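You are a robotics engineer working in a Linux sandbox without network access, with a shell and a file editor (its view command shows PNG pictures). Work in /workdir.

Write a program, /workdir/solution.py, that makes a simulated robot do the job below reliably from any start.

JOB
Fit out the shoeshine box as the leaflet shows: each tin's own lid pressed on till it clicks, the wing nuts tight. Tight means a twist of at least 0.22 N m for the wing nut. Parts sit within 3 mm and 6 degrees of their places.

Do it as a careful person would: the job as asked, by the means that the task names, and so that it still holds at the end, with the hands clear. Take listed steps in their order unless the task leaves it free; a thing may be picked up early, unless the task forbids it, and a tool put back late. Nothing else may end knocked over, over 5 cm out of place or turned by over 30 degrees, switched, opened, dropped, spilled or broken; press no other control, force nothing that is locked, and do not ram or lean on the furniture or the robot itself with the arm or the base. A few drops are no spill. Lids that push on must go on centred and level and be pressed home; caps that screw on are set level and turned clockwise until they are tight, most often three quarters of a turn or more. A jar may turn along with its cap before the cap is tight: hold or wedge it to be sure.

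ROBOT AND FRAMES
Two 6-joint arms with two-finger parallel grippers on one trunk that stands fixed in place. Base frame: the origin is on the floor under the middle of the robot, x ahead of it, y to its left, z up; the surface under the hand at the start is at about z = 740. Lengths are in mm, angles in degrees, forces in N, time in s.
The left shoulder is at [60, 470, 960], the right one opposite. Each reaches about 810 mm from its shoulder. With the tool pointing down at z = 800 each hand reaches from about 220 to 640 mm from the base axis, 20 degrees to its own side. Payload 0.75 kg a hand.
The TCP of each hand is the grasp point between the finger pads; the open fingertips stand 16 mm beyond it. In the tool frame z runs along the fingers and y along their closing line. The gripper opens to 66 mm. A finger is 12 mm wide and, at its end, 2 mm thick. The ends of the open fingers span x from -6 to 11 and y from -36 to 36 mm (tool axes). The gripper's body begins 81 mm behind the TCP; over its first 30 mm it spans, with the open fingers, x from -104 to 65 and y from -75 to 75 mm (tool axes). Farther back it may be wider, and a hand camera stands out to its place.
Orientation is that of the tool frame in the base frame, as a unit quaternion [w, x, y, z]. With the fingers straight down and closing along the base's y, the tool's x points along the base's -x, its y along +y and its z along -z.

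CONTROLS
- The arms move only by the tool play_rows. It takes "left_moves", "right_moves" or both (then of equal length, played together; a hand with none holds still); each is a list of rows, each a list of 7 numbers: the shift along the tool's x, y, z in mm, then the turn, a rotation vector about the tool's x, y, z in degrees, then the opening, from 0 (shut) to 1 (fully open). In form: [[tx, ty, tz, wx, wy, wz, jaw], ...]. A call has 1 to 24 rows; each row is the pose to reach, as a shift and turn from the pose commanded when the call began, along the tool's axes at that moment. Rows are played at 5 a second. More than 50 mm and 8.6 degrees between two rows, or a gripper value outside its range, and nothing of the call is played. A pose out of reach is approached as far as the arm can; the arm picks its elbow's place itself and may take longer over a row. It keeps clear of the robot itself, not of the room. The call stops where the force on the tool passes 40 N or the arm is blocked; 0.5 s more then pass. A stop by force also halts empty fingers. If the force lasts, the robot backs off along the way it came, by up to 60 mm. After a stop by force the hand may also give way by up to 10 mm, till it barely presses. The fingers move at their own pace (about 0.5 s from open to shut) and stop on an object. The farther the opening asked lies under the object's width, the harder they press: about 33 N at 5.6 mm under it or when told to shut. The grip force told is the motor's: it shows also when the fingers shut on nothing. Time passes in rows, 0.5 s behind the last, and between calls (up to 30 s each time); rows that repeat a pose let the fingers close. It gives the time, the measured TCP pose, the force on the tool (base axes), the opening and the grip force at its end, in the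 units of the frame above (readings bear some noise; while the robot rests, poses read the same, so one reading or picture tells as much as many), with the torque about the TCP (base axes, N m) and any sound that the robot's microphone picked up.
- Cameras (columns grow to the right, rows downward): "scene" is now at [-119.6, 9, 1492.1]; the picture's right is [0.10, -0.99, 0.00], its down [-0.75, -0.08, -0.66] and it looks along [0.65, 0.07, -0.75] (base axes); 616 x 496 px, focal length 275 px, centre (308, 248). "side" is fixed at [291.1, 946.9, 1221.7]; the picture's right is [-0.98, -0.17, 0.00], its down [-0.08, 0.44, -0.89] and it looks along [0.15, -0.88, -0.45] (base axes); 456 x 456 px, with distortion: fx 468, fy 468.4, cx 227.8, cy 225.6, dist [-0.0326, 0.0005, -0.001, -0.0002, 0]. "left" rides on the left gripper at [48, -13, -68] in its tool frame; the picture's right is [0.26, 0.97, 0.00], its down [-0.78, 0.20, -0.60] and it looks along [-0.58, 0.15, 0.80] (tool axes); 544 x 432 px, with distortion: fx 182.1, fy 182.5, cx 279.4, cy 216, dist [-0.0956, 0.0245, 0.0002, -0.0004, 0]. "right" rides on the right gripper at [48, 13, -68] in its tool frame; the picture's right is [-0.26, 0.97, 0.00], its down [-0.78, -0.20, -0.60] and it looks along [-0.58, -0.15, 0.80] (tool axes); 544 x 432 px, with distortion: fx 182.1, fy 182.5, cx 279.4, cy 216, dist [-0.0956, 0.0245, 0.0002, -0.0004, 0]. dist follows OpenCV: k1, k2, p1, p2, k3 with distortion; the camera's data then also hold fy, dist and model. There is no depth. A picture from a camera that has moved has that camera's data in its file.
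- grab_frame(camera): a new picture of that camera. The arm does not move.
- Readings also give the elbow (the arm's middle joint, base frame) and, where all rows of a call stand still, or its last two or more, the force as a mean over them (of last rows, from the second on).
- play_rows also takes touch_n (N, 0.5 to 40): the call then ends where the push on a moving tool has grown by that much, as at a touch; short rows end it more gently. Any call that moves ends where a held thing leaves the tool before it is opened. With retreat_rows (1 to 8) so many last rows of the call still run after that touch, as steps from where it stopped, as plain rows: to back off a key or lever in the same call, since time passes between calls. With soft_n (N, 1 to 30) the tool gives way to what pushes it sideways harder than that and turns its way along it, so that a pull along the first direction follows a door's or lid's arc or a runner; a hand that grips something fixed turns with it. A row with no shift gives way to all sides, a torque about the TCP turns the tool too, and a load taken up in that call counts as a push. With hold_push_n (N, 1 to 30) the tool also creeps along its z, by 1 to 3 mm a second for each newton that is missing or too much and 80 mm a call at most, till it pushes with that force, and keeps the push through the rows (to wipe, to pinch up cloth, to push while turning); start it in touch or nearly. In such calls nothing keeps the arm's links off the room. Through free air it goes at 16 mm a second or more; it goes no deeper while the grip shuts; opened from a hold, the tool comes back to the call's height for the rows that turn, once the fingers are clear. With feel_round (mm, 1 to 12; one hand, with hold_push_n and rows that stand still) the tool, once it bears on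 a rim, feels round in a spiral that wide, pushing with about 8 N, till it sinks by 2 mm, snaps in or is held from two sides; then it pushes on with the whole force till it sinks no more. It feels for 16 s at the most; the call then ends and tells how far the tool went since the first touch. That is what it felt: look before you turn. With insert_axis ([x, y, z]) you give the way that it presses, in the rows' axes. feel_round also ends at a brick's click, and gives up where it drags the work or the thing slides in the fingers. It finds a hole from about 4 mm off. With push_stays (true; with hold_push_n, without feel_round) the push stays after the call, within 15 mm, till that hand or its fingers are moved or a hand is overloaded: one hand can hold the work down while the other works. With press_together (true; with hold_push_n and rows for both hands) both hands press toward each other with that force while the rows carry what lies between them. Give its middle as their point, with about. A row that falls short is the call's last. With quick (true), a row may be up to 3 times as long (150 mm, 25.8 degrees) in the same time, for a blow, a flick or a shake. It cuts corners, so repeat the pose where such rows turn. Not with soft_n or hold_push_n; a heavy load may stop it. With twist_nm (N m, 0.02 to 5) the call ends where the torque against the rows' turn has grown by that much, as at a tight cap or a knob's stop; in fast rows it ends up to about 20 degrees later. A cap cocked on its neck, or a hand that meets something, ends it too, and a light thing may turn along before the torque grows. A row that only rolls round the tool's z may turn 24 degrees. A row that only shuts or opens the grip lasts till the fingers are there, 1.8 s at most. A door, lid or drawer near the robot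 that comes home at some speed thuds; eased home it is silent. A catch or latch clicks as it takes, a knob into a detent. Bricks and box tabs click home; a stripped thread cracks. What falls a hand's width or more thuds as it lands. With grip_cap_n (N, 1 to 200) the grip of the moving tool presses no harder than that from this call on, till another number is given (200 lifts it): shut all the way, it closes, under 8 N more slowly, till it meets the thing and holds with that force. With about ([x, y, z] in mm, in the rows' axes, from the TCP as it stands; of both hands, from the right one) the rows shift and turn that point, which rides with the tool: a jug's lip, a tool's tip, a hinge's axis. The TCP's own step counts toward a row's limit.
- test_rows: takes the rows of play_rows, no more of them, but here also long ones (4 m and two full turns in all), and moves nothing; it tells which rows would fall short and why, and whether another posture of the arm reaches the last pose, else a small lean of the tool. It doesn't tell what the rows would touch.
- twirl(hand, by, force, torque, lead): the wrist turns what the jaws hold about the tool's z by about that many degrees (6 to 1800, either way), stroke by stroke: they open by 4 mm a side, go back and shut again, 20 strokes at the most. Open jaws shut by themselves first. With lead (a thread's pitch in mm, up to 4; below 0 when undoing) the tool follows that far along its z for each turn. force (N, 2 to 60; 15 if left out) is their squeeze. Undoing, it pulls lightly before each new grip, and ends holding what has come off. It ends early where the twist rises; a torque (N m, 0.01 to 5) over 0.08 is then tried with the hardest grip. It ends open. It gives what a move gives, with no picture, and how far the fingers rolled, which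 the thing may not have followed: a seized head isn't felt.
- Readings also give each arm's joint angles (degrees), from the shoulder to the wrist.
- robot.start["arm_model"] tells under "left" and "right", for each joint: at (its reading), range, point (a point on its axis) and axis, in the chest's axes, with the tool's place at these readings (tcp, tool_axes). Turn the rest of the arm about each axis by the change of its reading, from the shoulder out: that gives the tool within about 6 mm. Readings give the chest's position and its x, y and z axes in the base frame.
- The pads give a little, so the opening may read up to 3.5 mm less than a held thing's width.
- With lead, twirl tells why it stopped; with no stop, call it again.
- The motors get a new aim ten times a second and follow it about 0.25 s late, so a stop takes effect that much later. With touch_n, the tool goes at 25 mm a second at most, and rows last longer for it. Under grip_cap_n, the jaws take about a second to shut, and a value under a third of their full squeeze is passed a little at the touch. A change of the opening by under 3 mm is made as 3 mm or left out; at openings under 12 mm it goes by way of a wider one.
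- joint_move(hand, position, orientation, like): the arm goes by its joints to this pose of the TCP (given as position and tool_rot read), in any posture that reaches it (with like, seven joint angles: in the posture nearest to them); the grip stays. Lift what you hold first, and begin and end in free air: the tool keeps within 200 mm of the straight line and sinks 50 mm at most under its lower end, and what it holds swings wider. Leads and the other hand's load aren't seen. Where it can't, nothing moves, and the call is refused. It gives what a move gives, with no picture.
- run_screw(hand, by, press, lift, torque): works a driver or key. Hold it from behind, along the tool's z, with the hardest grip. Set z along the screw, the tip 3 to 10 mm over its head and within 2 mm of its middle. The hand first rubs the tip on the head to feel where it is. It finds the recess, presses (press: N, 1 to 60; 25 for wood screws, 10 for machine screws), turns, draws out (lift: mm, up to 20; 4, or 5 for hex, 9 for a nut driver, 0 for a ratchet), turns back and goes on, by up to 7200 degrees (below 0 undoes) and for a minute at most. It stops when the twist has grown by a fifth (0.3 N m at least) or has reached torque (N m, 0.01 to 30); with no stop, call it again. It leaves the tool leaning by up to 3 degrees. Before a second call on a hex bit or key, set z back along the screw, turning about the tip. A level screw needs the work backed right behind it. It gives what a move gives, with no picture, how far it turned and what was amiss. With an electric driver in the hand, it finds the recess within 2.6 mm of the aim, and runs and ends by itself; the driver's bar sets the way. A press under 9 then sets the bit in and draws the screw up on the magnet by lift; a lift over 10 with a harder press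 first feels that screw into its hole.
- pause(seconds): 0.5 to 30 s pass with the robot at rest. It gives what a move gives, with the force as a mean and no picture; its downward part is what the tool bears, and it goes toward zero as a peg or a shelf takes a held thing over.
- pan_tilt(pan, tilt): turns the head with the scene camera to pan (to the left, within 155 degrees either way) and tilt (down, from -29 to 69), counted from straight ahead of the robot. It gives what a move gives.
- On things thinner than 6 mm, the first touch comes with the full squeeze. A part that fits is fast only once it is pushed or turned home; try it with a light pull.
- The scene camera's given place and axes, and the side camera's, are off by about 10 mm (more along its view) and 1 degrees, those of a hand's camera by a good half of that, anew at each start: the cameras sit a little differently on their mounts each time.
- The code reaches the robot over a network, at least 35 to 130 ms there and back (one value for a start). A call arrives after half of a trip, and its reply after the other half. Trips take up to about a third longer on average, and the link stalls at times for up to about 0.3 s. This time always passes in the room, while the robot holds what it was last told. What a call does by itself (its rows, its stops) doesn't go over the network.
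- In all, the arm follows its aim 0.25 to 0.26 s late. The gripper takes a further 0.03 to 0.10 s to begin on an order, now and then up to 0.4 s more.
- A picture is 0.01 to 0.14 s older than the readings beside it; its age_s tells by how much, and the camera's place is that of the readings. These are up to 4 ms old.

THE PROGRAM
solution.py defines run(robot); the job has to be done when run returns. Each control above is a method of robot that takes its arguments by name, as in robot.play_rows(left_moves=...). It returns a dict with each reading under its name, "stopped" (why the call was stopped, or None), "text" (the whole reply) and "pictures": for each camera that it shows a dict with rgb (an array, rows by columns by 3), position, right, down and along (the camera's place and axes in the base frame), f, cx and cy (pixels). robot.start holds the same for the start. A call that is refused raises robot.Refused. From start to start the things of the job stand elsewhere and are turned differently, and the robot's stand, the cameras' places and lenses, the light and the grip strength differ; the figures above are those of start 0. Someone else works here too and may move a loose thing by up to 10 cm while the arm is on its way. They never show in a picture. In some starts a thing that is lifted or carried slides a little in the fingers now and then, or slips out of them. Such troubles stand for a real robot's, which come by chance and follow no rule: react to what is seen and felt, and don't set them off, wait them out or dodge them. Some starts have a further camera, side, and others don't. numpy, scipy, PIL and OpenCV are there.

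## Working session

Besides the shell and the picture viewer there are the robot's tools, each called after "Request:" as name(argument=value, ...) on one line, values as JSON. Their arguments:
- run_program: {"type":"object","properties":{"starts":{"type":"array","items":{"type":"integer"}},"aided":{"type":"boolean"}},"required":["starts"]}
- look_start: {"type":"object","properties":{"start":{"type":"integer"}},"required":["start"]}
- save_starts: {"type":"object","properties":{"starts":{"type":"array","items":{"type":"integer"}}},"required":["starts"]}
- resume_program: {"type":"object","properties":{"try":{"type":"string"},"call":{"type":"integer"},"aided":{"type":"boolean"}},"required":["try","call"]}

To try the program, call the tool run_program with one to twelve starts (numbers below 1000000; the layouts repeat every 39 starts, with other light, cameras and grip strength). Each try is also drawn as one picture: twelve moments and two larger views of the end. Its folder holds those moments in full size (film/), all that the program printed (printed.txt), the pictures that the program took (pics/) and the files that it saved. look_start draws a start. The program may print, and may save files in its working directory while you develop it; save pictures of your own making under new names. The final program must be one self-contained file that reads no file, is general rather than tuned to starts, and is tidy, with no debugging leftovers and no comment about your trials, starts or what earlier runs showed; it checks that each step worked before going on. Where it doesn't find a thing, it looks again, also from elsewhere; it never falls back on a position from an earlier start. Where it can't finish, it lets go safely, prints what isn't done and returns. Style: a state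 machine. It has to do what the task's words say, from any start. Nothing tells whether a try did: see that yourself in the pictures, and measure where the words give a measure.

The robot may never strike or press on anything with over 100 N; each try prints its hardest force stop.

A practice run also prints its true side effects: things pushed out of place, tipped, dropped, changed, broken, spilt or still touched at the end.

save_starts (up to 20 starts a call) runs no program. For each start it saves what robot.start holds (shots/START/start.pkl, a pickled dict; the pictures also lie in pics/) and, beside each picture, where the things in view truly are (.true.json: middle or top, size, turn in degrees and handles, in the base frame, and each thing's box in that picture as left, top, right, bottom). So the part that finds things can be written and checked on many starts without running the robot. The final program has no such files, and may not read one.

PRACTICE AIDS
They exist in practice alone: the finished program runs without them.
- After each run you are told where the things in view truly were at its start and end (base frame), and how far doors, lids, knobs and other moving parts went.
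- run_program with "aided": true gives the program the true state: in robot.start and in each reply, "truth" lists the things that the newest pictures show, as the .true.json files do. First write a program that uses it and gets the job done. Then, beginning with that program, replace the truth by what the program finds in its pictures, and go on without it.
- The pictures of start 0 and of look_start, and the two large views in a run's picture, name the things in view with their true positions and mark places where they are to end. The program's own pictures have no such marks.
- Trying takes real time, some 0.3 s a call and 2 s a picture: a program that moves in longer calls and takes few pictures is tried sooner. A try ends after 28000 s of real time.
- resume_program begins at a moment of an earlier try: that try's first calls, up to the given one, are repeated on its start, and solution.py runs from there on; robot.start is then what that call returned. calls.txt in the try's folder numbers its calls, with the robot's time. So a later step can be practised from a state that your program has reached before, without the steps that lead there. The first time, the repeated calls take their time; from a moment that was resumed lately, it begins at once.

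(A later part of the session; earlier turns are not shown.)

```bash
cd /workdir && cat src/j_job.py
```

```text
# ---------------------------------------------------------------- the job

COLOURS = ("black", "brown", "neutral")
THINGS = [("leaflet", "leaflet", None), ("box", "box", None), ("footrest bar", "bar", None), ("foot pad", "pad", None),
          ("pad's rest", "rest", None), ("rack", "rack", None), ("long divider", "long", None),
          *[("short divider", "short", None)] * 2, *[(f"{c}-capped bottle", "bottle", c) for c in ("blue", "red")],
          *[(f"{c} {kind}", kind, c) for c in COLOURS for kind in ("tin", "lid")],
          *[("dauber", "dauber", None)] * 2, *[("wing nut", "nut", None)] * 2]
LEAFLET = [("long", None, flat(0, 0, DECK_Z)),
           *[("short", None, flat(x, 0, DECK_Z, 90)) for x in (-CROSS_X, CROSS_X)],
           *[(kind, colour, flat(x, -ROW_Y, z)) for kind, z in (("tin", POCKET_Z), ("lid", POCKET_Z + 14))
             for colour, x in zip(COLOURS, (-POCKET_X, 0, POCKET_X))],
           ("bottle", "blue", flat(-POCKET_X, ROW_Y, POCKET_Z)),
           *[("dauber", None, flat(x, ROW_Y, POCKET_Z)) for x in (-DAUBER_X, DAUBER_X)],
           ("bottle", "red", flat(POCKET_X, ROW_Y, POCKET_Z)),
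           ("bar", None, flat(0, 0, GABLE_Z)),
           *[("nut", None, flat(x, 0, GABLE_Z + BAR_HEIGHT)) for x in (-STUD_X, STUD_X)],
           ("pad", None, flat(0, 0, GABLE_Z + BAR_HEIGHT - PEG_LENGTH))]
DROPS = {"tin": range(0, 19, 2), "lid": range(8, 19, 2), "pad": (0, 3, 6)}
LAST_GRASPS = {"nut": pinches((0, 0, 4), 16.5, 14, most=0)}
MOST_TROUBLES = 4


class State(enum.Enum):
    SURVEY = enum.auto()
    LOOK_OVER = enum.auto()
    SEARCH = enum.auto()
    PLAN = enum.auto()
    MOVE_BOX = enum.auto()
    DRAW_IN = enum.auto()
    APPROACH = enum.auto()
    PICK = enum.auto()
    SET_DOWN = enum.auto()
    INSERT = enum.auto()
    CHECK = enum.auto()
    NUDGE = enum.auto()
    PRESS = enum.auto()
    SCREW = enum.auto()
    RECOVER = enum.auto()
    FINISH = enum.auto()
    DONE = enum.auto()


class Task:
    """One part's place in the box, and how far the work on it has come."""

    def __init__(self, box, kind, colour, seat):
        self.kind, self.colour, self.seat = kind, colour, seat
        self.goal = Goal(box, seat, DROPS.get(kind, (0,)), LAST_GRASPS.get(kind))
        self.thing, self.done, self.troubles, self.nudges, self.presses, self.first_sound = None, False, 0, 0, 0, 0

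    def suits(self, thing):
        return (thing.kind, thing.colour) == (self.kind, self.colour)


class Job:
    """The state machine: each state is the method of its name, which gives the next state."""

    def __init__(self, robot):
        self.cell = Cell(robot)
        self.planner, self.finder = Planner(self.cell), Finder(self.cell)
        self.things = [self.cell.add(*entry) for entry in THINGS]
        self.layout, self.box = Layout(self.cell, self.planner), self.cell.first("box")
        self.hands = Hands(self.cell, self.planner, self.finder, self.layout)
        self.tasks = [Task(self.box, *entry) for entry in LEAFLET]
        self.state, self.box_place, self.haul = State.SURVEY, None, None
        self.thing, self.leg, self.origin, self.tries = None, None, None, 0

    @property
    def task(self):
        return next((task for task in self.tasks if not task.done), self.tasks[-1])

    def run(self):
        while self.state is not State.DONE:
            self.state = self.advance()

    def advance(self):
        try:
            return getattr(self, self.state.name.lower())()
        except (Trouble, self.cell.robot.Refused) as trouble:
            print(f"{self.state.name}: {trouble}")
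            self.task.troubles += 1
            if self.state is State.FINISH:
                return State.DONE
            return State.RECOVER if self.task.troubles <= MOST_TROUBLES + 3 else State.FINISH

    def survey(self):
        """Clear the head's view, find the large things, and look at all the table with both hands."""
        paths = {arm: self.planner.sweep(arm, arm.q, arm.joints(PARK[arm.hand])) for arm in self.cell.arms.values()}
        length = max(map(len, paths.values()))
        self.cell.play({arm: (path + path[-1:] * (length - len(path)), FULL_OPENING) for arm, path in paths.items()})
        self.cell.robot.pan_tilt(pan=0, tilt=48)
        views = [self.cell.picture()]
        self.finder.find_landmarks(views[0])
        for arm in self.cell.arms.values():
            for T in vantages(arm):
                arm.follow(self.planner.sweep(arm, arm.q, arm.joints(T)))
                views.append(self.cell.picture(arm))
                self.finder.calibrate(views[-1])
            arm.follow(self.planner.sweep(arm, arm.q, paths[arm][-1]))
        self.finder.find_all(self.things, views)
        return State.PLAN

    def look_over(self):
        self.hands.park()
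        self.finder.refresh()
        return State.PLAN

    def search(self):
        """Look for what is missing with both hands, from other places each time."""
        views = []
        for arm in self.cell.arms.values():
            for T in vantages(arm, 1.0):
                with contextlib.suppress(Trouble):
                    self.planner.travel(arm, T, FULL_OPENING)
                    views.append(self.cell.picture(arm))
                    self.finder.calibrate(views[-1])
            self.hands.park()
        self.finder.find_all([t for t in self.things if t.local is None], views + [self.cell.picture()])
        if not self.box.known or not (self.task.thing or self.spares()):
            raise Trouble("a part is missing")
        return State.PLAN

    def spares(self):
        return [t for t in self.things if t.known and not t.seated and self.task.suits(t)]

    def plan(self):
        """Decide what is to be moved next, and how."""
        if self.leg and self.leg.arm.held:
            return self.plan_held()
        if self.task.done or self.task.troubles > MOST_TROUBLES:
            return State.FINISH
        if not self.box.known or not (self.task.thing or self.spares()):
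            return State.SEARCH
        if not self.box_is_set:
            return self.plan_box()
        if self.task.thing:
            return State.CHECK
        self.thing = min(self.spares(), key=lambda thing: norm((thing.T - self.task.goal.T)[:3, 3]) + 500 * (not thing.parent))
        if self.task.kind == "lid":
            tin = next(task.thing for task in self.tasks if (task.kind, task.colour) == ("tin", self.task.colour))
            self.task.goal.local = flat(*(tin.local[:2, 3] + 0.4 * (self.task.seat - tin.local)[:2, 3]), self.task.seat[2, 3])
        self.leg = self.layout.route(self.thing, self.task.goal)
        if self.leg is None:
            self.task.troubles += 0.5
            self.thing, self.leg = self.layout.make_way(self.thing, self.task.goal)
        if self.leg is None and self.thing.kind in ("bar", "pad") and not self.thing.parent:
            return State.DRAW_IN
        if self.leg is None:
            self.finder.forget(self.thing)
            raise Trouble(f"there is no way to bring the {self.thing.name}")
        return State.APPROACH

    @property
    def box_is_set(self):
        return (self.box.known and self.box_place is not None
                and norm(unstep(inv(self.box_place) @ self.box.T) * vec(1, 1, 1, 3, 3, 3)) < 25)

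    def plan_held(self):
        """A part that is still in a hand gets a second try; after that it is put down and taken anew."""
        if self.tries < 2 and self.box_is_set and self.leg.goal.parent:
            return State.INSERT
        self.leg = self.layout.put_away(self.leg.arm, self.thing, self.leg.grasp, self.origin) or self.leg
        return State.INSERT if self.leg.goal.parent else State.SET_DOWN

    def plan_box(self):
        """Choose where the box is to stand; whatever is in its way is moved first."""
        stuck = collections.Counter()
        for landing in self.layout.landings()[:400]:
            if any(stuck[thing] > 1 for thing in landing.blockers) or stuck.total() > 12:
                continue
            if not self.tasks[0].done and not self.admits_divider(landing):
                continue
            stays = np.array_equal(landing.T, self.box.T)
            self.haul = None if stays else self.layout.haul(landing.T)
            pull = [self.box.T] if stays else self.haul.pull
            blockers = landing.blockers + [t for t in self.layout.touched(pull[1:], 5) if t.kind in GRASPS]
            if blockers:
                self.thing = min(blockers, key=lambda thing: thing.kind == "bar")
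                self.leg = self.layout.aside(self.thing, [self.box.T, landing.T] + pull[-1:] * (self.thing.kind != "bar"))
                if self.leg:
                    return State.APPROACH
                stuck[self.thing] += 1
            elif not stays:
                return State.MOVE_BOX
            else:
                self.box_place = self.box.T
                if self.box.T[1, 0] > 0 and not self.tasks[0].done:
                    self.tasks[1:3] = sorted(self.tasks[1:3], key=lambda task: -task.goal.T[1, 3])
                return State.PLAN
        raise Trouble("there is no room for the box")

    def admits_divider(self, landing):
        """Whether a hand could take the long divider from the rack and put it in, were the box at a landing."""
        with contextlib.ExitStack() as stack:
            stack.enter_context(self.box.imagined(None, landing.T))
            for thing in landing.blockers:
                stack.enter_context(thing.imagined(None, None))
            return self.layout.direct(self.cell.first("long"), self.tasks[0].goal, 12.0) is not None

    def move_box(self):
        self.hands.haul(self.haul)
        return State.LOOK_OVER

    def draw_in(self):
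        """Slide a part that lies too far out for a grasp toward the robot, and find it again."""
        arm = self.hands.nudge(self.thing, self.layout.way_in(self.thing))
        arm.grip(FULL_OPENING)
        self.finder.confirm(self.thing, self.cell.picture(arm))
        return State.LOOK_OVER

    def approach(self):
        if self.hands.approach(self.leg, self.thing):
            return State.PICK
        self.task.troubles += 0.5
        self.hands.retreat(self.leg.arm)
        return State.PLAN

    def pick(self):
        self.origin, self.tries = Goal(self.thing.parent, self.thing.local), 0
        self.hands.pick(self.leg, self.thing)
        return State.INSERT if self.leg.goal.parent else State.SET_DOWN

    def set_down(self):
        self.hands.set_down(self.leg, self.thing)
        return State.LOOK_OVER

    def insert(self):
        self.tries += 1
        self.task.first_sound = len(self.cell.sounds)
        if self.thing.kind == "nut":
            self.hands.start_nut(self.leg, self.thing)
        elif not self.hands.verify(self.leg.arm, self.thing, self.hands.insert(self.leg, self.thing)):
            print("not verified")
        if self.leg.goal is not self.task.goal:
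            return State.LOOK_OVER
        self.task.thing, self.thing.seated = self.thing, True
        return State.CHECK

    def misfit(self, task):
        """How far a task's part is from its seat: sideways, in height, and tilted."""
        off = inv(task.seat) @ task.thing.local
        return norm(off[:2, 3]), off[2, 3], tilt_of(off)

    @property
    def clicked(self):
        return any("snap" in sound for sound in self.cell.sounds[self.task.first_sound:])

    def check(self):
        """See that the part sits in its place, and go on to fasten it if it is a lid or a nut."""
        task = self.task
        if task.kind == "nut":
            return State.SCREW
        aside, high, tilt = self.misfit(task)
        if aside > 3 or high > 2.5 + (task.kind == "lid") or tilt > 4.5:
            if task.kind in ("tin", "lid") and aside < 12 and task.nudges < 4:
                return State.NUDGE
            task.thing.seated, task.thing = False, None
            raise Trouble(f"the {self.thing.name} does not sit right")
        if task.kind == "lid" and not self.clicked:
            if task.presses < 2:
                return State.PRESS
            print(f"no click was heard from the {task.thing.name}")
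        task.done = True
        return State.LOOK_OVER

    def nudge(self):
        """A lid that hangs on its tin's rim has to go toward its high side; a tin has to go toward its pocket."""
        task, thing = self.task, self.task.thing
        task.nudges += 1
        way = (task.goal.T - thing.T)[:3, 3] * vec(1, 1, 0)
        if task.kind == "lid" and norm(way) < 6:
            way = unit(thing.T[:3, 2] * vec(1, 1, 0)) * (4 if self.clicked or task.nudges == 3 else -4)
        arm = self.hands.nudge(thing, way + 2 * unit(way))
        self.hands.verify(arm, thing, task.goal.local)
        return State.CHECK

    def press(self):
        self.task.presses += 1
        self.hands.verify(self.hands.press(self.task.thing), self.task.thing, self.task.goal.local)
        return State.CHECK

    def screw(self):
        self.hands.screw(self.task.thing)
        self.task.done = True
        return State.LOOK_OVER

    def recover(self):
        """Draw the hands back. A part that has left the fingers has to be looked for."""
        for arm in self.cell.arms.values():
            held = arm.held
            if held and arm.width < max(self.leg.grasp.width - 6, 1.2):
                held.local, held.parent = None, None
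            if arm.T[2, 3] < TABLE_Z + 220:
                if not arm.held:
                    arm.grip(min(FULL_OPENING, arm.width + 8))
                self.hands.retreat(arm)
        return State.LOOK_OVER

    def finish(self):
        left = [f"{task.colour or ''} {task.kind}".strip() for task in self.tasks if not task.done]
        print("not done: " + ", ".join(left) if left else "the box is fitted out")
        self.hands.park()
        return State.DONE


def run(robot):
    Job(robot).run()
```

```bash
cd /workdir && cat src/e_cell.py src/f_plan.py
```

```text
# ---------------------------------------------------------------- the arms, the things and looking at them

FULL_OPENING = 66.0
FLAT = 0.02
USUAL_SCORE = {"table": 0.84, "box": 0.8, "bar": 0.9, "rest": 0.85, "pad": 0.8, "long": 0.82, "short": 0.82,
               "rack": 0.64, "tin": 0.68, "lid": 0.76, "bottle": 0.82, "dauber": 0.78, "nut": 0.7}


class Thing:
    """A thing's pose: on the table, in a hand or in the box, whichever is its parent."""

    def __init__(self, cell, name, kind, colour=None):
        self.filter, self.name, self.kind, self.colour = cell.filter, name, kind, colour
        self.shape, self.parent, self.local, self.seated = SHAPES[kind], None, None, False
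        self.part = self.filter.enrol(self, np.zeros(6))

    def correct(self, change):
        if self.local is not None:
            self.local = self.local @ step(change)

    def put(self, parent, local, *deviations):
        self.parent, self.local = parent, local
        self.filter.fade(self.part, 0.0)
        self.loosen(*deviations)

    def loosen(self, *deviations):
        self.filter.loosen(self.part, *deviations)

    def hand_to(self, parent, *deviations):
        """Let the thing, as it lies, go along with another parent from now on."""
        self.put(parent, inv(parent.T) @ self.T if parent else self.T, *deviations)

    @contextlib.contextmanager
    def imagined(self, parent, local):
        """Let the thing be elsewhere for the sake of a plan."""
        real = self.parent, self.local
        self.parent, self.local = parent, local
        try:
            yield
        finally:
            self.parent, self.local = real

    @property
    def known(self):
        return self.local is not None and (self.parent is None or self.parent.known)

    @property
    def doubts(self):
        """How far it may have moved since it was last seen: as a rule, and after a knock or a slip."""
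        if isinstance(self.parent, Arm):
            doubts = [(0.5, 0.2, 0.5, 0.3, 1.5, 0.3), (3, 0.5, 4, 1, 7, 1)]
        elif self.parent:
            doubts = [(0.2, 0.2, 0.2, 0.1, 0.1, 0.1)]
        elif self.kind == "pad":
            doubts = [(0.3, 0.3, 0.5, 1, 0.5, 0.3), (5, 5, 3, 8, 3, 4)]
        else:
            yaw = min(15, 400 / self.shape.radius)
            doubts = [(0.3, 0.3, 0, 0, 0, 0.1), (6, 6, 0, 0, 0, yaw)] + [(22, 22, 0, 0, 0, 6)] * (self.kind == "box")
        return np.array(doubts) * vec(1, 1, 1, 1, 1, self.kind not in ROUND_KINDS)

    @property
    def T(self):
        return self.parent.T @ self.local if self.parent else self.local

    def frame(self):
        return (self.parent.frame() if self.parent else self.filter.origin()).then(self.local, self.part)


class Mount:
    """Where a camera truly sits in the frame that carries it."""

    def __init__(self, cell, local, *deviations):
        self.filter, self.nominal, self.deviations = cell.filter, local, deviations
        self.local, self.part = local, cell.filter.enrol(self, *deviations)

    def correct(self, change):
        self.local = self.local @ step(change)

    def forget(self):
        self.local = self.nominal
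        self.filter.fade(self.part, 0.0)
        self.filter.loosen(self.part, *self.deviations)


class Arm:
    """One arm: the errors of its readings, the slack of its joints, and its moves."""

    DRIFT = vec(0.05, 0.08, 0.08, 0.15, 0.15, 0.15)
    JITTER = vec(0.08, 0.09, 0.12, 0.2, 0.15, 0.2)
    STIFFNESS = vec(80, 270, 227, 40, 110, 9)
    known = True

    def __init__(self, cell, hand):
        self.cell, self.hand, self.filter = cell, hand, cell.filter
        start = cell.robot.start
        self.take_readings(start)
        self.opening = FULL_OPENING
        self.slack, self.doubt = self.dead_band(self.q)[0], np.ones(6)
        self.offsets, self.drift = np.zeros(6), np.zeros(6)
        self.part = self.filter.enrol(self, (0.8, 0.6, 0.7, 2.2, 1.9, 2.8), self.DRIFT)
        self.base = Mount(cell, pose(SHOULDER[hand]), (6, 3, 2, 0.3, 0.3, 0.01))
        self.camera_read, self.pictures = inv(self.read) @ View(start["pictures"][hand]).read, 1
        self.camera = Mount(cell, self.camera_read, (3.5, 3.5, 5.5, 0.4, 0.4, 0.4))

    def take_readings(self, reply):
        w, x, y, z = reply[self.hand + "_tool_rot"]
        self.locate(pose(reply[self.hand + "_position"], Rotation.from_quat([x, y, z, w]).as_matrix()))
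        self.width = reply[self.hand + "_gripper_width"]
        self.force = vec(*reply[self.hand + "_wrist_force"])
        self.twist = float(self.read[:3, 2] @ reply[self.hand + "_wrist_torque"])

    def take_camera_place(self, place):
        """A picture tells the camera's place, and with it the tool's, once more."""
        self.pictures += 1
        self.camera_read = blend(self.camera_read, inv(self.read) @ place, 1 / self.pictures)
        before = self.q
        self.locate(blend(self.read, place @ inv(self.camera_read), 0.5))
        self.slack += before - self.q

    def locate(self, read):
        self.read, self.q = read, joints_for(self.hand, read)

    def correct(self, change):
        self.offsets, self.drift = self.offsets + change[:6], self.drift + change[6:]

    def tool_at(self, q):
        """The tool's true pose when the joints read q."""
        return self.base.local @ pose(-SHOULDER[self.hand]) @ forward(self.hand, q + self.offsets + self.drift)

    @property
    def T(self):
        return self.tool_at(self.q)

    @property
    def held(self):
        return next((thing for thing in self.cell.things if thing.known and thing.parent is self), None)

    def frame(self, q=None):
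        q = (self.q if q is None else q) + self.offsets + self.drift
        tool, slopes = forward(self.hand, q), jacobian(self.hand, q)
        frame = self.filter.origin().then(self.base.local, self.base.part).then(pose(-SHOULDER[self.hand]) @ tool)
        frame.slope[:, self.part] += np.tile(np.vstack([tool[:3, :3].T @ slopes[:3], tool[:3, :3].T @ slopes[3:]]), 2)
        return frame

    def camera_frame(self, q):
        return self.frame(q).then(self.camera.local, self.camera.part)

    def joints(self, T):
        """The readings at which the tool truly has the pose T; None where the arm can't get there."""
        q = joints_for(self.hand, pose(SHOULDER[self.hand]) @ inv(self.base.local) @ T)
        if q is None:
            return None
        q = q - self.offsets - self.drift
        return q if (q > JOINT_LOW).all() and (q < JOINT_HIGH).all() else None

    def bodies(self, q=None, opening=None):
        """The shapes of fingers, hand, forearm and upper arm with their poses."""
        q = self.q if q is None else q
        tool, points = self.tool_at(q), arm_chain(self.hand, q + self.offsets)[1]
        opening = self.width if opening is None else opening
        return [(fingers_shape(round(max(opening, 0))), tool), (HAND_SHAPE, tool),
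                (FOREARM_SHAPE, pointing(points[2], points[3])), (UPPER_ARM_SHAPE, pointing(points[1], points[2]))]

    def dead_band(self, q):
        """How far each joint's aim lies beyond it at rest: the middle of that range and half its width."""
        tool = forward(self.hand, q)
        reach = norm((at(tool, (0, 0, -100)) - SHOULDER[self.hand])[:2]) / 100
        return vec(0, -0.2 * reach, -0.3, 0, -0.08, 0), vec(0.13, 0.16 * reach, 0.35, 0.12, 0.17, 0.12)

    def rows(self, path, opening):
        """Rows that take the joints along path: each joint is led by its slack, the way it has to go."""
        begin = inv(forward(self.hand, self.q + self.slack))
        middle, half = self.dead_band(self.q)
        here, slack, heading, rows = self.q.copy(), np.clip(self.slack, middle - half, middle + half), np.zeros(6), []
        for q, jaw in zip(path, np.broadcast_to(opening, len(path))):
            moving = np.abs(q - here) > 0.025
            middle, half = self.dead_band(q)
            heading[moving] = np.sign(q - here)[moving]
            slack[moving], here[moving] = (middle + heading * half)[moving], q[moving]
            rows.append(np.r_[unstep(begin @ forward(self.hand, here + slack)), jaw / FULL_OPENING].tolist())
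        return rows, here + slack, heading

    def arrived(self, reply, aim=None, heading=None, free=False):
        """Take in the readings after a move. One through free air shows where the joints' aim really lies."""
        before = self.q
        self.take_readings(reply)
        went, (middle, half) = self.q - before, self.dead_band(self.q)
        if aim is None:
            self.slack, self.doubt = middle, np.ones(6)
        else:
            self.slack, self.doubt = aim - self.q, self.doubt + (0.02 * norm(went)) ** 2 + 0.0005
        if free:
            moved = (went * heading > 0.06) | (np.abs(went) > 1.5)
            likely = np.where(moved, middle + heading * half, np.clip(self.slack, middle - half, middle + half))
            gain = self.doubt / (self.doubt + self.JITTER ** 2)
            self.slack += gain * (likely - self.slack)
            self.doubt *= 1 - gain * moved
        keep = math.exp(-norm(went) / 40 - 0.01)
        drift = slice(self.part.start + 6, self.part.stop)
        self.drift *= keep
        self.filter.fade(drift, keep)
        self.filter.loosen(drift, self.DRIFT * math.sqrt(1 - keep ** 2))

    def follow(self, path, opening=None, free=True, **options):
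        return self.cell.play({self: (path, self.opening if opening is None else opening)}, free, **options)

    def line(self, T, pace=20.0, start=None):
        """Joint readings along the straight way to T, about pace mm apart; None where it leaves the reach."""
        start = self.T if start is None else start
        way, twist = T[:3, 3] - start[:3, 3], rotvec(start[:3, :3].T @ T[:3, :3])
        count = max(1, math.ceil(norm(way) / pace), math.ceil(norm(twist) / min(5.5, pace)))
        path = [self.joints(pose(start[:3, 3] + way * share, start[:3, :3] @ turn(twist * share)))
                for share in np.arange(1, count + 1) / count]
        return None if any(q is None for q in path) else path

    def go(self, T, pace=20.0, opening=None, free=True, **options):
        path = self.line(T, pace)
        if path is None:
            raise Trouble(f"the {self.hand} arm can't reach there")
        return self.follow(path, opening, free, **options)

    def settle(self, T, within=0.4):
        """Move to T and correct what the soft joints leave over."""
        for _ in range(5):
            off = self.T[:3, 3] - T[:3, 3]
            if norm(off[:2]) < within and abs(off[2]) < 1 + within and norm(rotvec(inv(T) @ self.T)) < 0.7 * within:
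                return
            self.go(T, 4)

    def roll(self, angle, pace, axis=EZ, **options):
        """Turn the tool about an axis of its own; clockwise, seen along the fingers, counts up."""
        shares = np.linspace(0, 1, 1 + math.ceil(abs(angle) / pace))[1:]
        rows = [[0, 0, 0, *(axis * angle * share).tolist(), self.opening / FULL_OPENING] for share in shares]
        aim = self.q + self.slack + vec(0, 0, 0, 0, 0, SIDE[self.hand] * angle)
        reply = self.cell.robot.play_rows(**{self.hand + "_moves": rows}, **options)
        self.arrived(reply, None if reply["stopped"] or "about" in options else aim)
        return reply

    def bearing(self, q, force):
        """The joints' aim at which the tool, held back at the readings q, presses with this force."""
        return q + np.degrees(jacobian(self.hand, q)[:3].T @ force * 0.18 / math.pi / self.STIFFNESS)

    def grip(self, *openings):
        """Stand still, without pushing, while the fingers go to these openings in turn."""
        return self.follow([self.q] * len(openings), openings, False)


def pointing(start, end):
    z = unit(end - start)
    x = unit(np.cross(z, EY + 0.01 * EX))
    return pose(start, np.column_stack([x, np.cross(z, x), z]))


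class Trouble(Exception):
    """A step did not go as planned."""


class Cell:
    """The robot and everything that is known about the things before it."""

    def __init__(self, robot):
        self.robot, self.filter = robot, Filter()
        self.arms = {hand: Arm(self, hand) for hand in SIDE}
        self.head = Mount(self, np.eye(4), (7, 7, 15, 0.9, 0.9, 0.9))
        self.things, self.sounds = [], []

    def add(self, name, kind, colour=None):
        self.things.append(Thing(self, name, kind, colour))
        return self.things[-1]

    def first(self, kind):
        return next(thing for thing in self.things if thing.kind == kind)

    def play(self, moves, free=True, **options):
        """Play equally long paths on one or both arms; moves maps an arm to its path and opening."""
        length = len(next(iter(moves.values()))[0])
        for first in range(0, length, 24):
            plans = {arm: arm.rows(path[first:first + 24], opening) for arm, (path, opening) in moves.items()}
            reply = self.robot.play_rows(**{arm.hand + "_moves": plan[0] for arm, plan in plans.items()}, **options)
            self.sounds += [reply["heard"]] if reply.get("heard") else []
            for arm, (_, aim, heading) in plans.items():
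                arm.opening = float(np.ravel(moves[arm][1])[-1])
                if reply["stopped"] or "hold_push_n" in options:
                    arm.arrived(reply)
                else:
                    arm.arrived(reply, aim, heading, free)
            if reply["stopped"]:
                break
        return reply

    def picture(self, arm=None):
        """A new picture from a hand's camera or the head's, with a function that gives the camera's frame."""
        name = arm.hand if arm else "scene"
        view = View(self.robot.grab_frame(camera=name)["pictures"][name])
        view.arm = arm
        if arm:
            arm.take_camera_place(view.read)
            view.frame = functools.partial(arm.camera_frame, arm.q)
        else:
            view.frame = lambda: self.filter.origin().then(view.read).then(self.head.local, self.head.part)
        view.postures = {other: (other.q, other.width) for other in self.arms.values()}
        return view

    def screens(self, view, but=()):
        """All that may hide something in a view, in the camera's frame."""
        back, found = inv(view.frame().T), []
        for arm, posture in view.postures.items():
            bodies = [(shape, back @ T, 0.7 if arm is view.arm else 6.0) for shape, T in arm.bodies(*posture)]
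            found += bodies[:1] if arm is view.arm else bodies
        found.append((TRUNK_SHAPE, back, 3.0))
        found += [(DECK_SHAPE, back @ t.T, 0.3) for t in self.things if t.kind == "box" and t.known and t not in but]
        return found + [(t.shape, back @ t.T, 0.3) for t in self.things if t.known and t not in but]

    def measure(self, view, thing, take=True, doubts=(np.zeros(6),)):
        """Fit a thing in a view, allowing that it moved by one of the doubts, and take the fit in if it is good.

        Gives the fit, or None if too little of the thing shows.
        """
        frame, usual = thing.frame().seen_from(view.frame()), USUAL_SCORE.get(thing.kind, 0.75)
        best, screens = None, self.screens(view, [thing])
        for doubt in doubts:
            fit = fit_shape(view, thing.shape, frame.T, self.filter.spread(frame) + variances(doubt), screens, usual)
            if fit and fit.amount >= 5 and (best is None or fit.score > best.score + 0.07):
                best, fit.doubt, fit.good = fit, doubt, fit.score > 0.78 * usual
            if best and best.score > 0.95 * usual:
                break
        if take and best and best.good:
            self.take_in(view, thing, best)
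        return best

    def take_in(self, view, thing, fit):
        floor = variances([0.08 + norm(at(fit.T, thing.shape.middle)) / 1500] * 3, [0.06] * 3)
        thing.loosen(fit.doubt)
        self.filter.observe(lambda: thing.frame().seen_from(view.frame()), fit, floor)

    def measure_fingers(self, view):
        """Find the camera's place on its mount from the fingers in its picture."""
        def predict():
            return view.arm.frame().seen_from(view.frame())
        frame = predict()
        fit = fit_shape(view, finger_edges(view.arm.width), frame.T, self.filter.spread(frame), good=0.78)
        if fit and fit.score > 0.66:
            self.filter.observe(predict, fit, variances([0.35] * 3, [0.15] * 3))
        return fit

    def look(self, arm, *things):
        """Follow some things up in a new picture. Gives the view and those of the things that show well."""
        view = self.picture(arm)
        return view, [t for t in things if (fit := self.measure(view, t, doubts=t.doubts)) and fit.good]


# ---------------------------------------------------------------- choosing grasps and ways

PINCH = vec(2.4, 0, 14)
SHUT = 0.0
HAND_MARGIN, ARM_MARGIN, TRAVEL_MARGIN = 2.0, 15.0, 14.0


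def leaning(heading, lean):
    """The tool pointing down, then swung by lean about its closing line toward the heading."""
    return rz(heading) @ ry(-lean) @ DOWN


class Grasp:
    """A pose of the tool in a thing's frame, with the thing's width there and the openings to come and go."""

    def __init__(self, tool, width, play, cost=0.0):
        self.tool, self.width, self.cost = tool, width, cost
        self.wide, self.loose = min(FULL_OPENING, width + play), min(FULL_OPENING, width + 3)


def lifted(tool, height):
    """The tool drawn back upward, square to its closing line."""
    return shifted(tool, height * unit(EZ - tool[:3, 1] * tool[2, 1]))


def pinches(point, width, play, cost=0.0, most=45, rise=0.0, cant=0.0, yaw=0.0):
    """Grasps at a point of an upright thing, with the tool swung about its closing line by up to most."""
    return [Grasp(pose(point + EZ * rise * abs(lean), rx(cant) @ leaning(yaw, lean)) @ pose(-PINCH), width, play,
                  cost + (min(abs(lean), 50) / 22) ** 2) for lean in range(-most, most + 1, 5)]


GRASPS = {
    "long": [grasp for x in (0, -25, 25) for grasp in pinches((x, 0, 23), 4, 14, cost=abs(x) / 15)],
    "short": [grasp for x in (-20, 20) for grasp in pinches((x, 0, 23), 4, 14)],
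    "tin": pinches((0, 0, 18), 54.4, 12),
    "lid": pinches((0, 0, 4.2), 57.6, 12, rise=0.04),
    "bottle": pinches((0, 0, 70), 27.5, 20, most=60),
    "dauber": pinches((0, 0, 64), 21, 24, most=60),
    "bar": pinches((0, 0, 6.5), 54, 12),
    "nut": [grasp for yaw in (0, -15, 15, -30, 30) for grasp in pinches((0, 0, 4), 16.5, 14, (yaw / 15) ** 2, rise=0.055, yaw=yaw)],
    "pad": [grasp for x in (0, -25, 25, -45, 45)
            for z, cant, cost in ((17, 0, 0), (19.5, 0, 1), (17, -7, 3), (17, 7, 3), (14, -14, 6), (14, 14, 6))
            for grasp in pinches((x, 0, z), 56, 10, cost + (x / 22) ** 2, cant=cant)],
}
TWINS = {kind: [flat(0, 0, 0, yaw) for yaw in range(0, 360, 5 if kind in ROUND_KINDS else 180)] for kind in GRASPS}
Stance = collections.namedtuple("Stance", "cost twin tool drop", defaults=[0])
Plan = collections.namedtuple("Plan", "cost arm grasp pick place goal")


class Goal:
    """Where a thing is to go: a pose on the table or in another thing, and the heights it may be let go from."""

    def __init__(self, parent, local, drops=(0,), grasps=None):
        self.parent, self.local, self.drops, self.grasps = parent, local, drops, grasps

    @property
    def T(self):
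        return self.parent.T @ self.local if self.parent else self.local


def strain(q):
    """How awkward a posture is: near the end of the reach, of a joint's range, or with a straight wrist."""
    short = vec(58 - q[2], 35 - q[4], q[4] - 105, abs(q[5]) - 135, abs(q[3]) - 70) / vec(9, 10, 6, 14, 20)
    return float((np.maximum(short, 0) ** 2).sum())


class Planner:
    """Finds grasps and ways on which an arm and its load touch nothing."""

    def __init__(self, cell):
        self.cell = cell

    def obstacles(self, arm, but=()):
        found = [(t.shape, t.T, 0.0) for t in self.cell.things if t.known and t.parent is not arm and t not in but]
        for other in self.cell.arms.values():
            if other is not arm:
                found += [(shape, T, 8.0) for shape, T in other.bodies()]
        return found + [(TRUNK_SHAPE, np.eye(4), 10.0)]

    @staticmethod
    def clearance(arm, q, opening, obstacles, enough, load=None):
        """The least gap, up to enough, between the arm at the readings q and the table or an obstacle."""
        bodies = [body + (margin,) for body, margin in zip(arm.bodies(q, opening), (0, HAND_MARGIN, ARM_MARGIN))]
        if load:
            bodies.append((load.shape, bodies[0][1] @ load.local, 0))
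        for shape, T, margin in bodies:
            enough = min(enough, (shape.points @ T[2, :3]).min() + T[2, 3] - TABLE_Z - margin + 2 * (margin == 0))
            for other, place, more in obstacles:
                if enough < 0:
                    return enough
                enough = gap_between(shape, T, other, place, enough + margin + more) - margin - more
        return enough

    @staticmethod
    def stances(arm, grasp, place, twins):
        """The twins of a thing at place with which the arm reaches a grasp and above it, the easiest first."""
        found = []
        for twin in twins:
            tool = place @ twin @ grasp.tool
            q = arm.joints(tool) if tool[2, 2] < -0.4 else None
            above = None if q is None else arm.joints(raised(tool, 60 if tool[2, 3] < TABLE_Z + 140 else 30))
            if above is not None and abs(above - q).max() < 60:
                found.append(Stance(max(strain(q), strain(above)), twin, tool))
        return sorted(found, key=lambda stance: stance.cost)

    def best_stance(self, arm, stances, opening, obstacles, bound, wanted, drops=(0,)):
        """Of some stances the cheapest under bound, counting gaps under wanted and the height to let go from."""
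        best = None
        for stance in stances:
            for drop in drops:
                cost, q = stance.cost + 0.6 * (drop - drops[0]), arm.joints(raised(stance.tool, drop))
                if cost >= bound or q is None:
                    break
                gap = self.clearance(arm, q, opening, obstacles, wanted)
                cost += 8 * (1 - gap / wanted) ** 2
                if gap > 0.3 and cost < bound:
                    bound, best = cost, Stance(cost, stance.twin, stance.tool, drop)
                if gap < -0.6 * (drops[-1] - drop) - 3:
                    break
        return best

    def placing(self, arm, thing, grasp, goal, bound=25.0):
        """The best stance to let a thing go at a goal."""
        stances = self.stances(arm, grasp, goal.T, TWINS["tin" if thing.kind == "nut" else thing.kind]) if bound > 0 else []
        return self.best_stance(arm, stances, grasp.loose, self.obstacles(arm, [thing]), bound, 3.0, goal.drops)

    def choose(self, arm, thing, goal=None, bound=25.0):
        """The best way to take a thing and bring it to a goal, or None."""
        obstacles, best = self.obstacles(arm, [thing]), None
        for grasp in sorted(goal and goal.grasps or GRASPS[thing.kind], key=lambda g: g.cost):
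            if thing.parent and thing.kind in ("tin", "lid"):
                grasp = Grasp(grasp.tool, grasp.width, 5, grasp.cost)
            picks = self.stances(arm, grasp, thing.T, TWINS[thing.kind]) if grasp.cost < bound else []
            if not picks:
                continue
            cost, place = grasp.cost, None
            if goal is not None:
                place = self.placing(arm, thing, grasp, goal, bound - cost - picks[0].cost)
                if place is None:
                    continue
                cost += place.cost
            pick = self.best_stance(arm, picks, grasp.wide, obstacles, bound - cost, 4.0)
            if pick is not None:
                bound = cost + pick.cost
                best = Plan(bound, arm, grasp, pick, place, goal)
        return best

    def poke(self, arm, thing, point):
        """The best stance for the shut fingertips on a point of a thing, or None."""
        obstacles, best, bound = self.obstacles(arm, [thing] + [t for t in self.cell.things if t.kind == "tin"]), None, 25.0
        for lean in sorted(range(-55, 56, 5), key=abs):
            tip = vec(2.4 - 5 * np.sign(lean), 0, 16)
            grasp = Grasp(pose(point, leaning(0, lean)) @ pose(-tip), SHUT, 0, (lean / 15) ** 2)
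            stances = [stance._replace(cost=stance.cost + grasp.cost)
                       for stance in self.stances(arm, grasp, thing.T, TWINS["tin"][::2])]
            best = self.best_stance(arm, stances, SHUT, obstacles, bound, 5.0) or best
            bound = best.cost if best else bound
        return best

    def sweep(self, arm, start, end):
        """Joint readings from start to end, so close that each step fits in a row."""
        poses = [arm.tool_at(start + (end - start) * share) for share in np.linspace(0, 1, 9)]
        steps = [unstep(inv(a) @ b) for a, b in zip(poses, poses[1:])]
        count = math.ceil(8 * max(max(norm(d[:3]) / 32, norm(d[3:]) / 5.8) for d in steps) + 1e-6)
        return [start + (end - start) * (k + 1) / count for k in range(count)]

    def way(self, arm, T, opening, room=TRAVEL_MARGIN):
        """A free path to the tool pose T: up as far as needed, across, and down. None if there is none."""
        obstacles, load, ends = self.obstacles(arm), arm.held, (arm.T, T)
        gaps = [self.clearance(arm, q, opening, obstacles, room, load) for q in (arm.q, arm.joints(T))]

        def free(q):
            here = arm.tool_at(q)
            margin = min(room, *(gap - 2 + room / 120 * norm(unstep(inv(end) @ here) * vec(1, 1, 1, 2, 2, 2))
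                                 for gap, end in zip(gaps, ends)))
            return self.clearance(arm, q, opening, obstacles, margin + 1, load) > margin

        def leg(end, height, freedom):
            rise = max(0.0, height - end[2, 3])
            inward = unit((SHOULDER[arm.hand] - end[:3, 3]) * vec(1, 1, 0))
            bend = raised(end, min(rise, RANDOM.uniform(10, 70) if freedom else 999))
            aside = freedom * (inward * RANDOM.uniform(0, 120) + vec(*RANDOM.normal(0, 25, 2), 0))
            swing = freedom * (np.cross(EZ, inward) * RANDOM.uniform(0, 20) + EZ * RANDOM.normal(0, 15))
            top = pose(end[:3, 3] + EZ * rise + aside, turn(swing) @ end[:3, :3])
            parts = [arm.line(bend, 24, end) if rise else [], arm.line(top, 24, bend) if freedom else []]
            if None not in parts and all(free(q) for q in (parts[0] + parts[1])[::-1]):
                return [arm.joints(end)] + parts[0] + parts[1]
            return None

        for freedom, tries in ((0, 1), (0.5, 4), (1, 8)):
            for height in np.repeat(np.arange(min(end[2, 3] for end in ends), TABLE_Z + 360, 25), tries):
                up = leg(ends[0], height, freedom * RANDOM.integers(2))
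                down = up and leg(ends[1], height, freedom * RANDOM.integers(2))
                across = down and self.sweep(arm, arm.q if len(up) == 1 else up[-1], down[-1])
                if across and all(free(across[k]) for k in RANDOM.permutation(len(across))):
                    return up[1:] + across + down[-2::-1]
        return self.way(arm, T, opening, room / 2) if room > 5 else None

    def travel(self, arm, T, opening=None):
        opening = arm.opening if opening is None else opening
        path = None if arm.joints(T) is None else self.way(arm, T, max(opening, arm.width))
        if path is None:
            raise Trouble(f"the {arm.hand} arm has no free way")
        reply = arm.follow(path, opening)
        if reply["stopped"]:
            raise Trouble(f"the {arm.hand} arm was stopped on its way")
```

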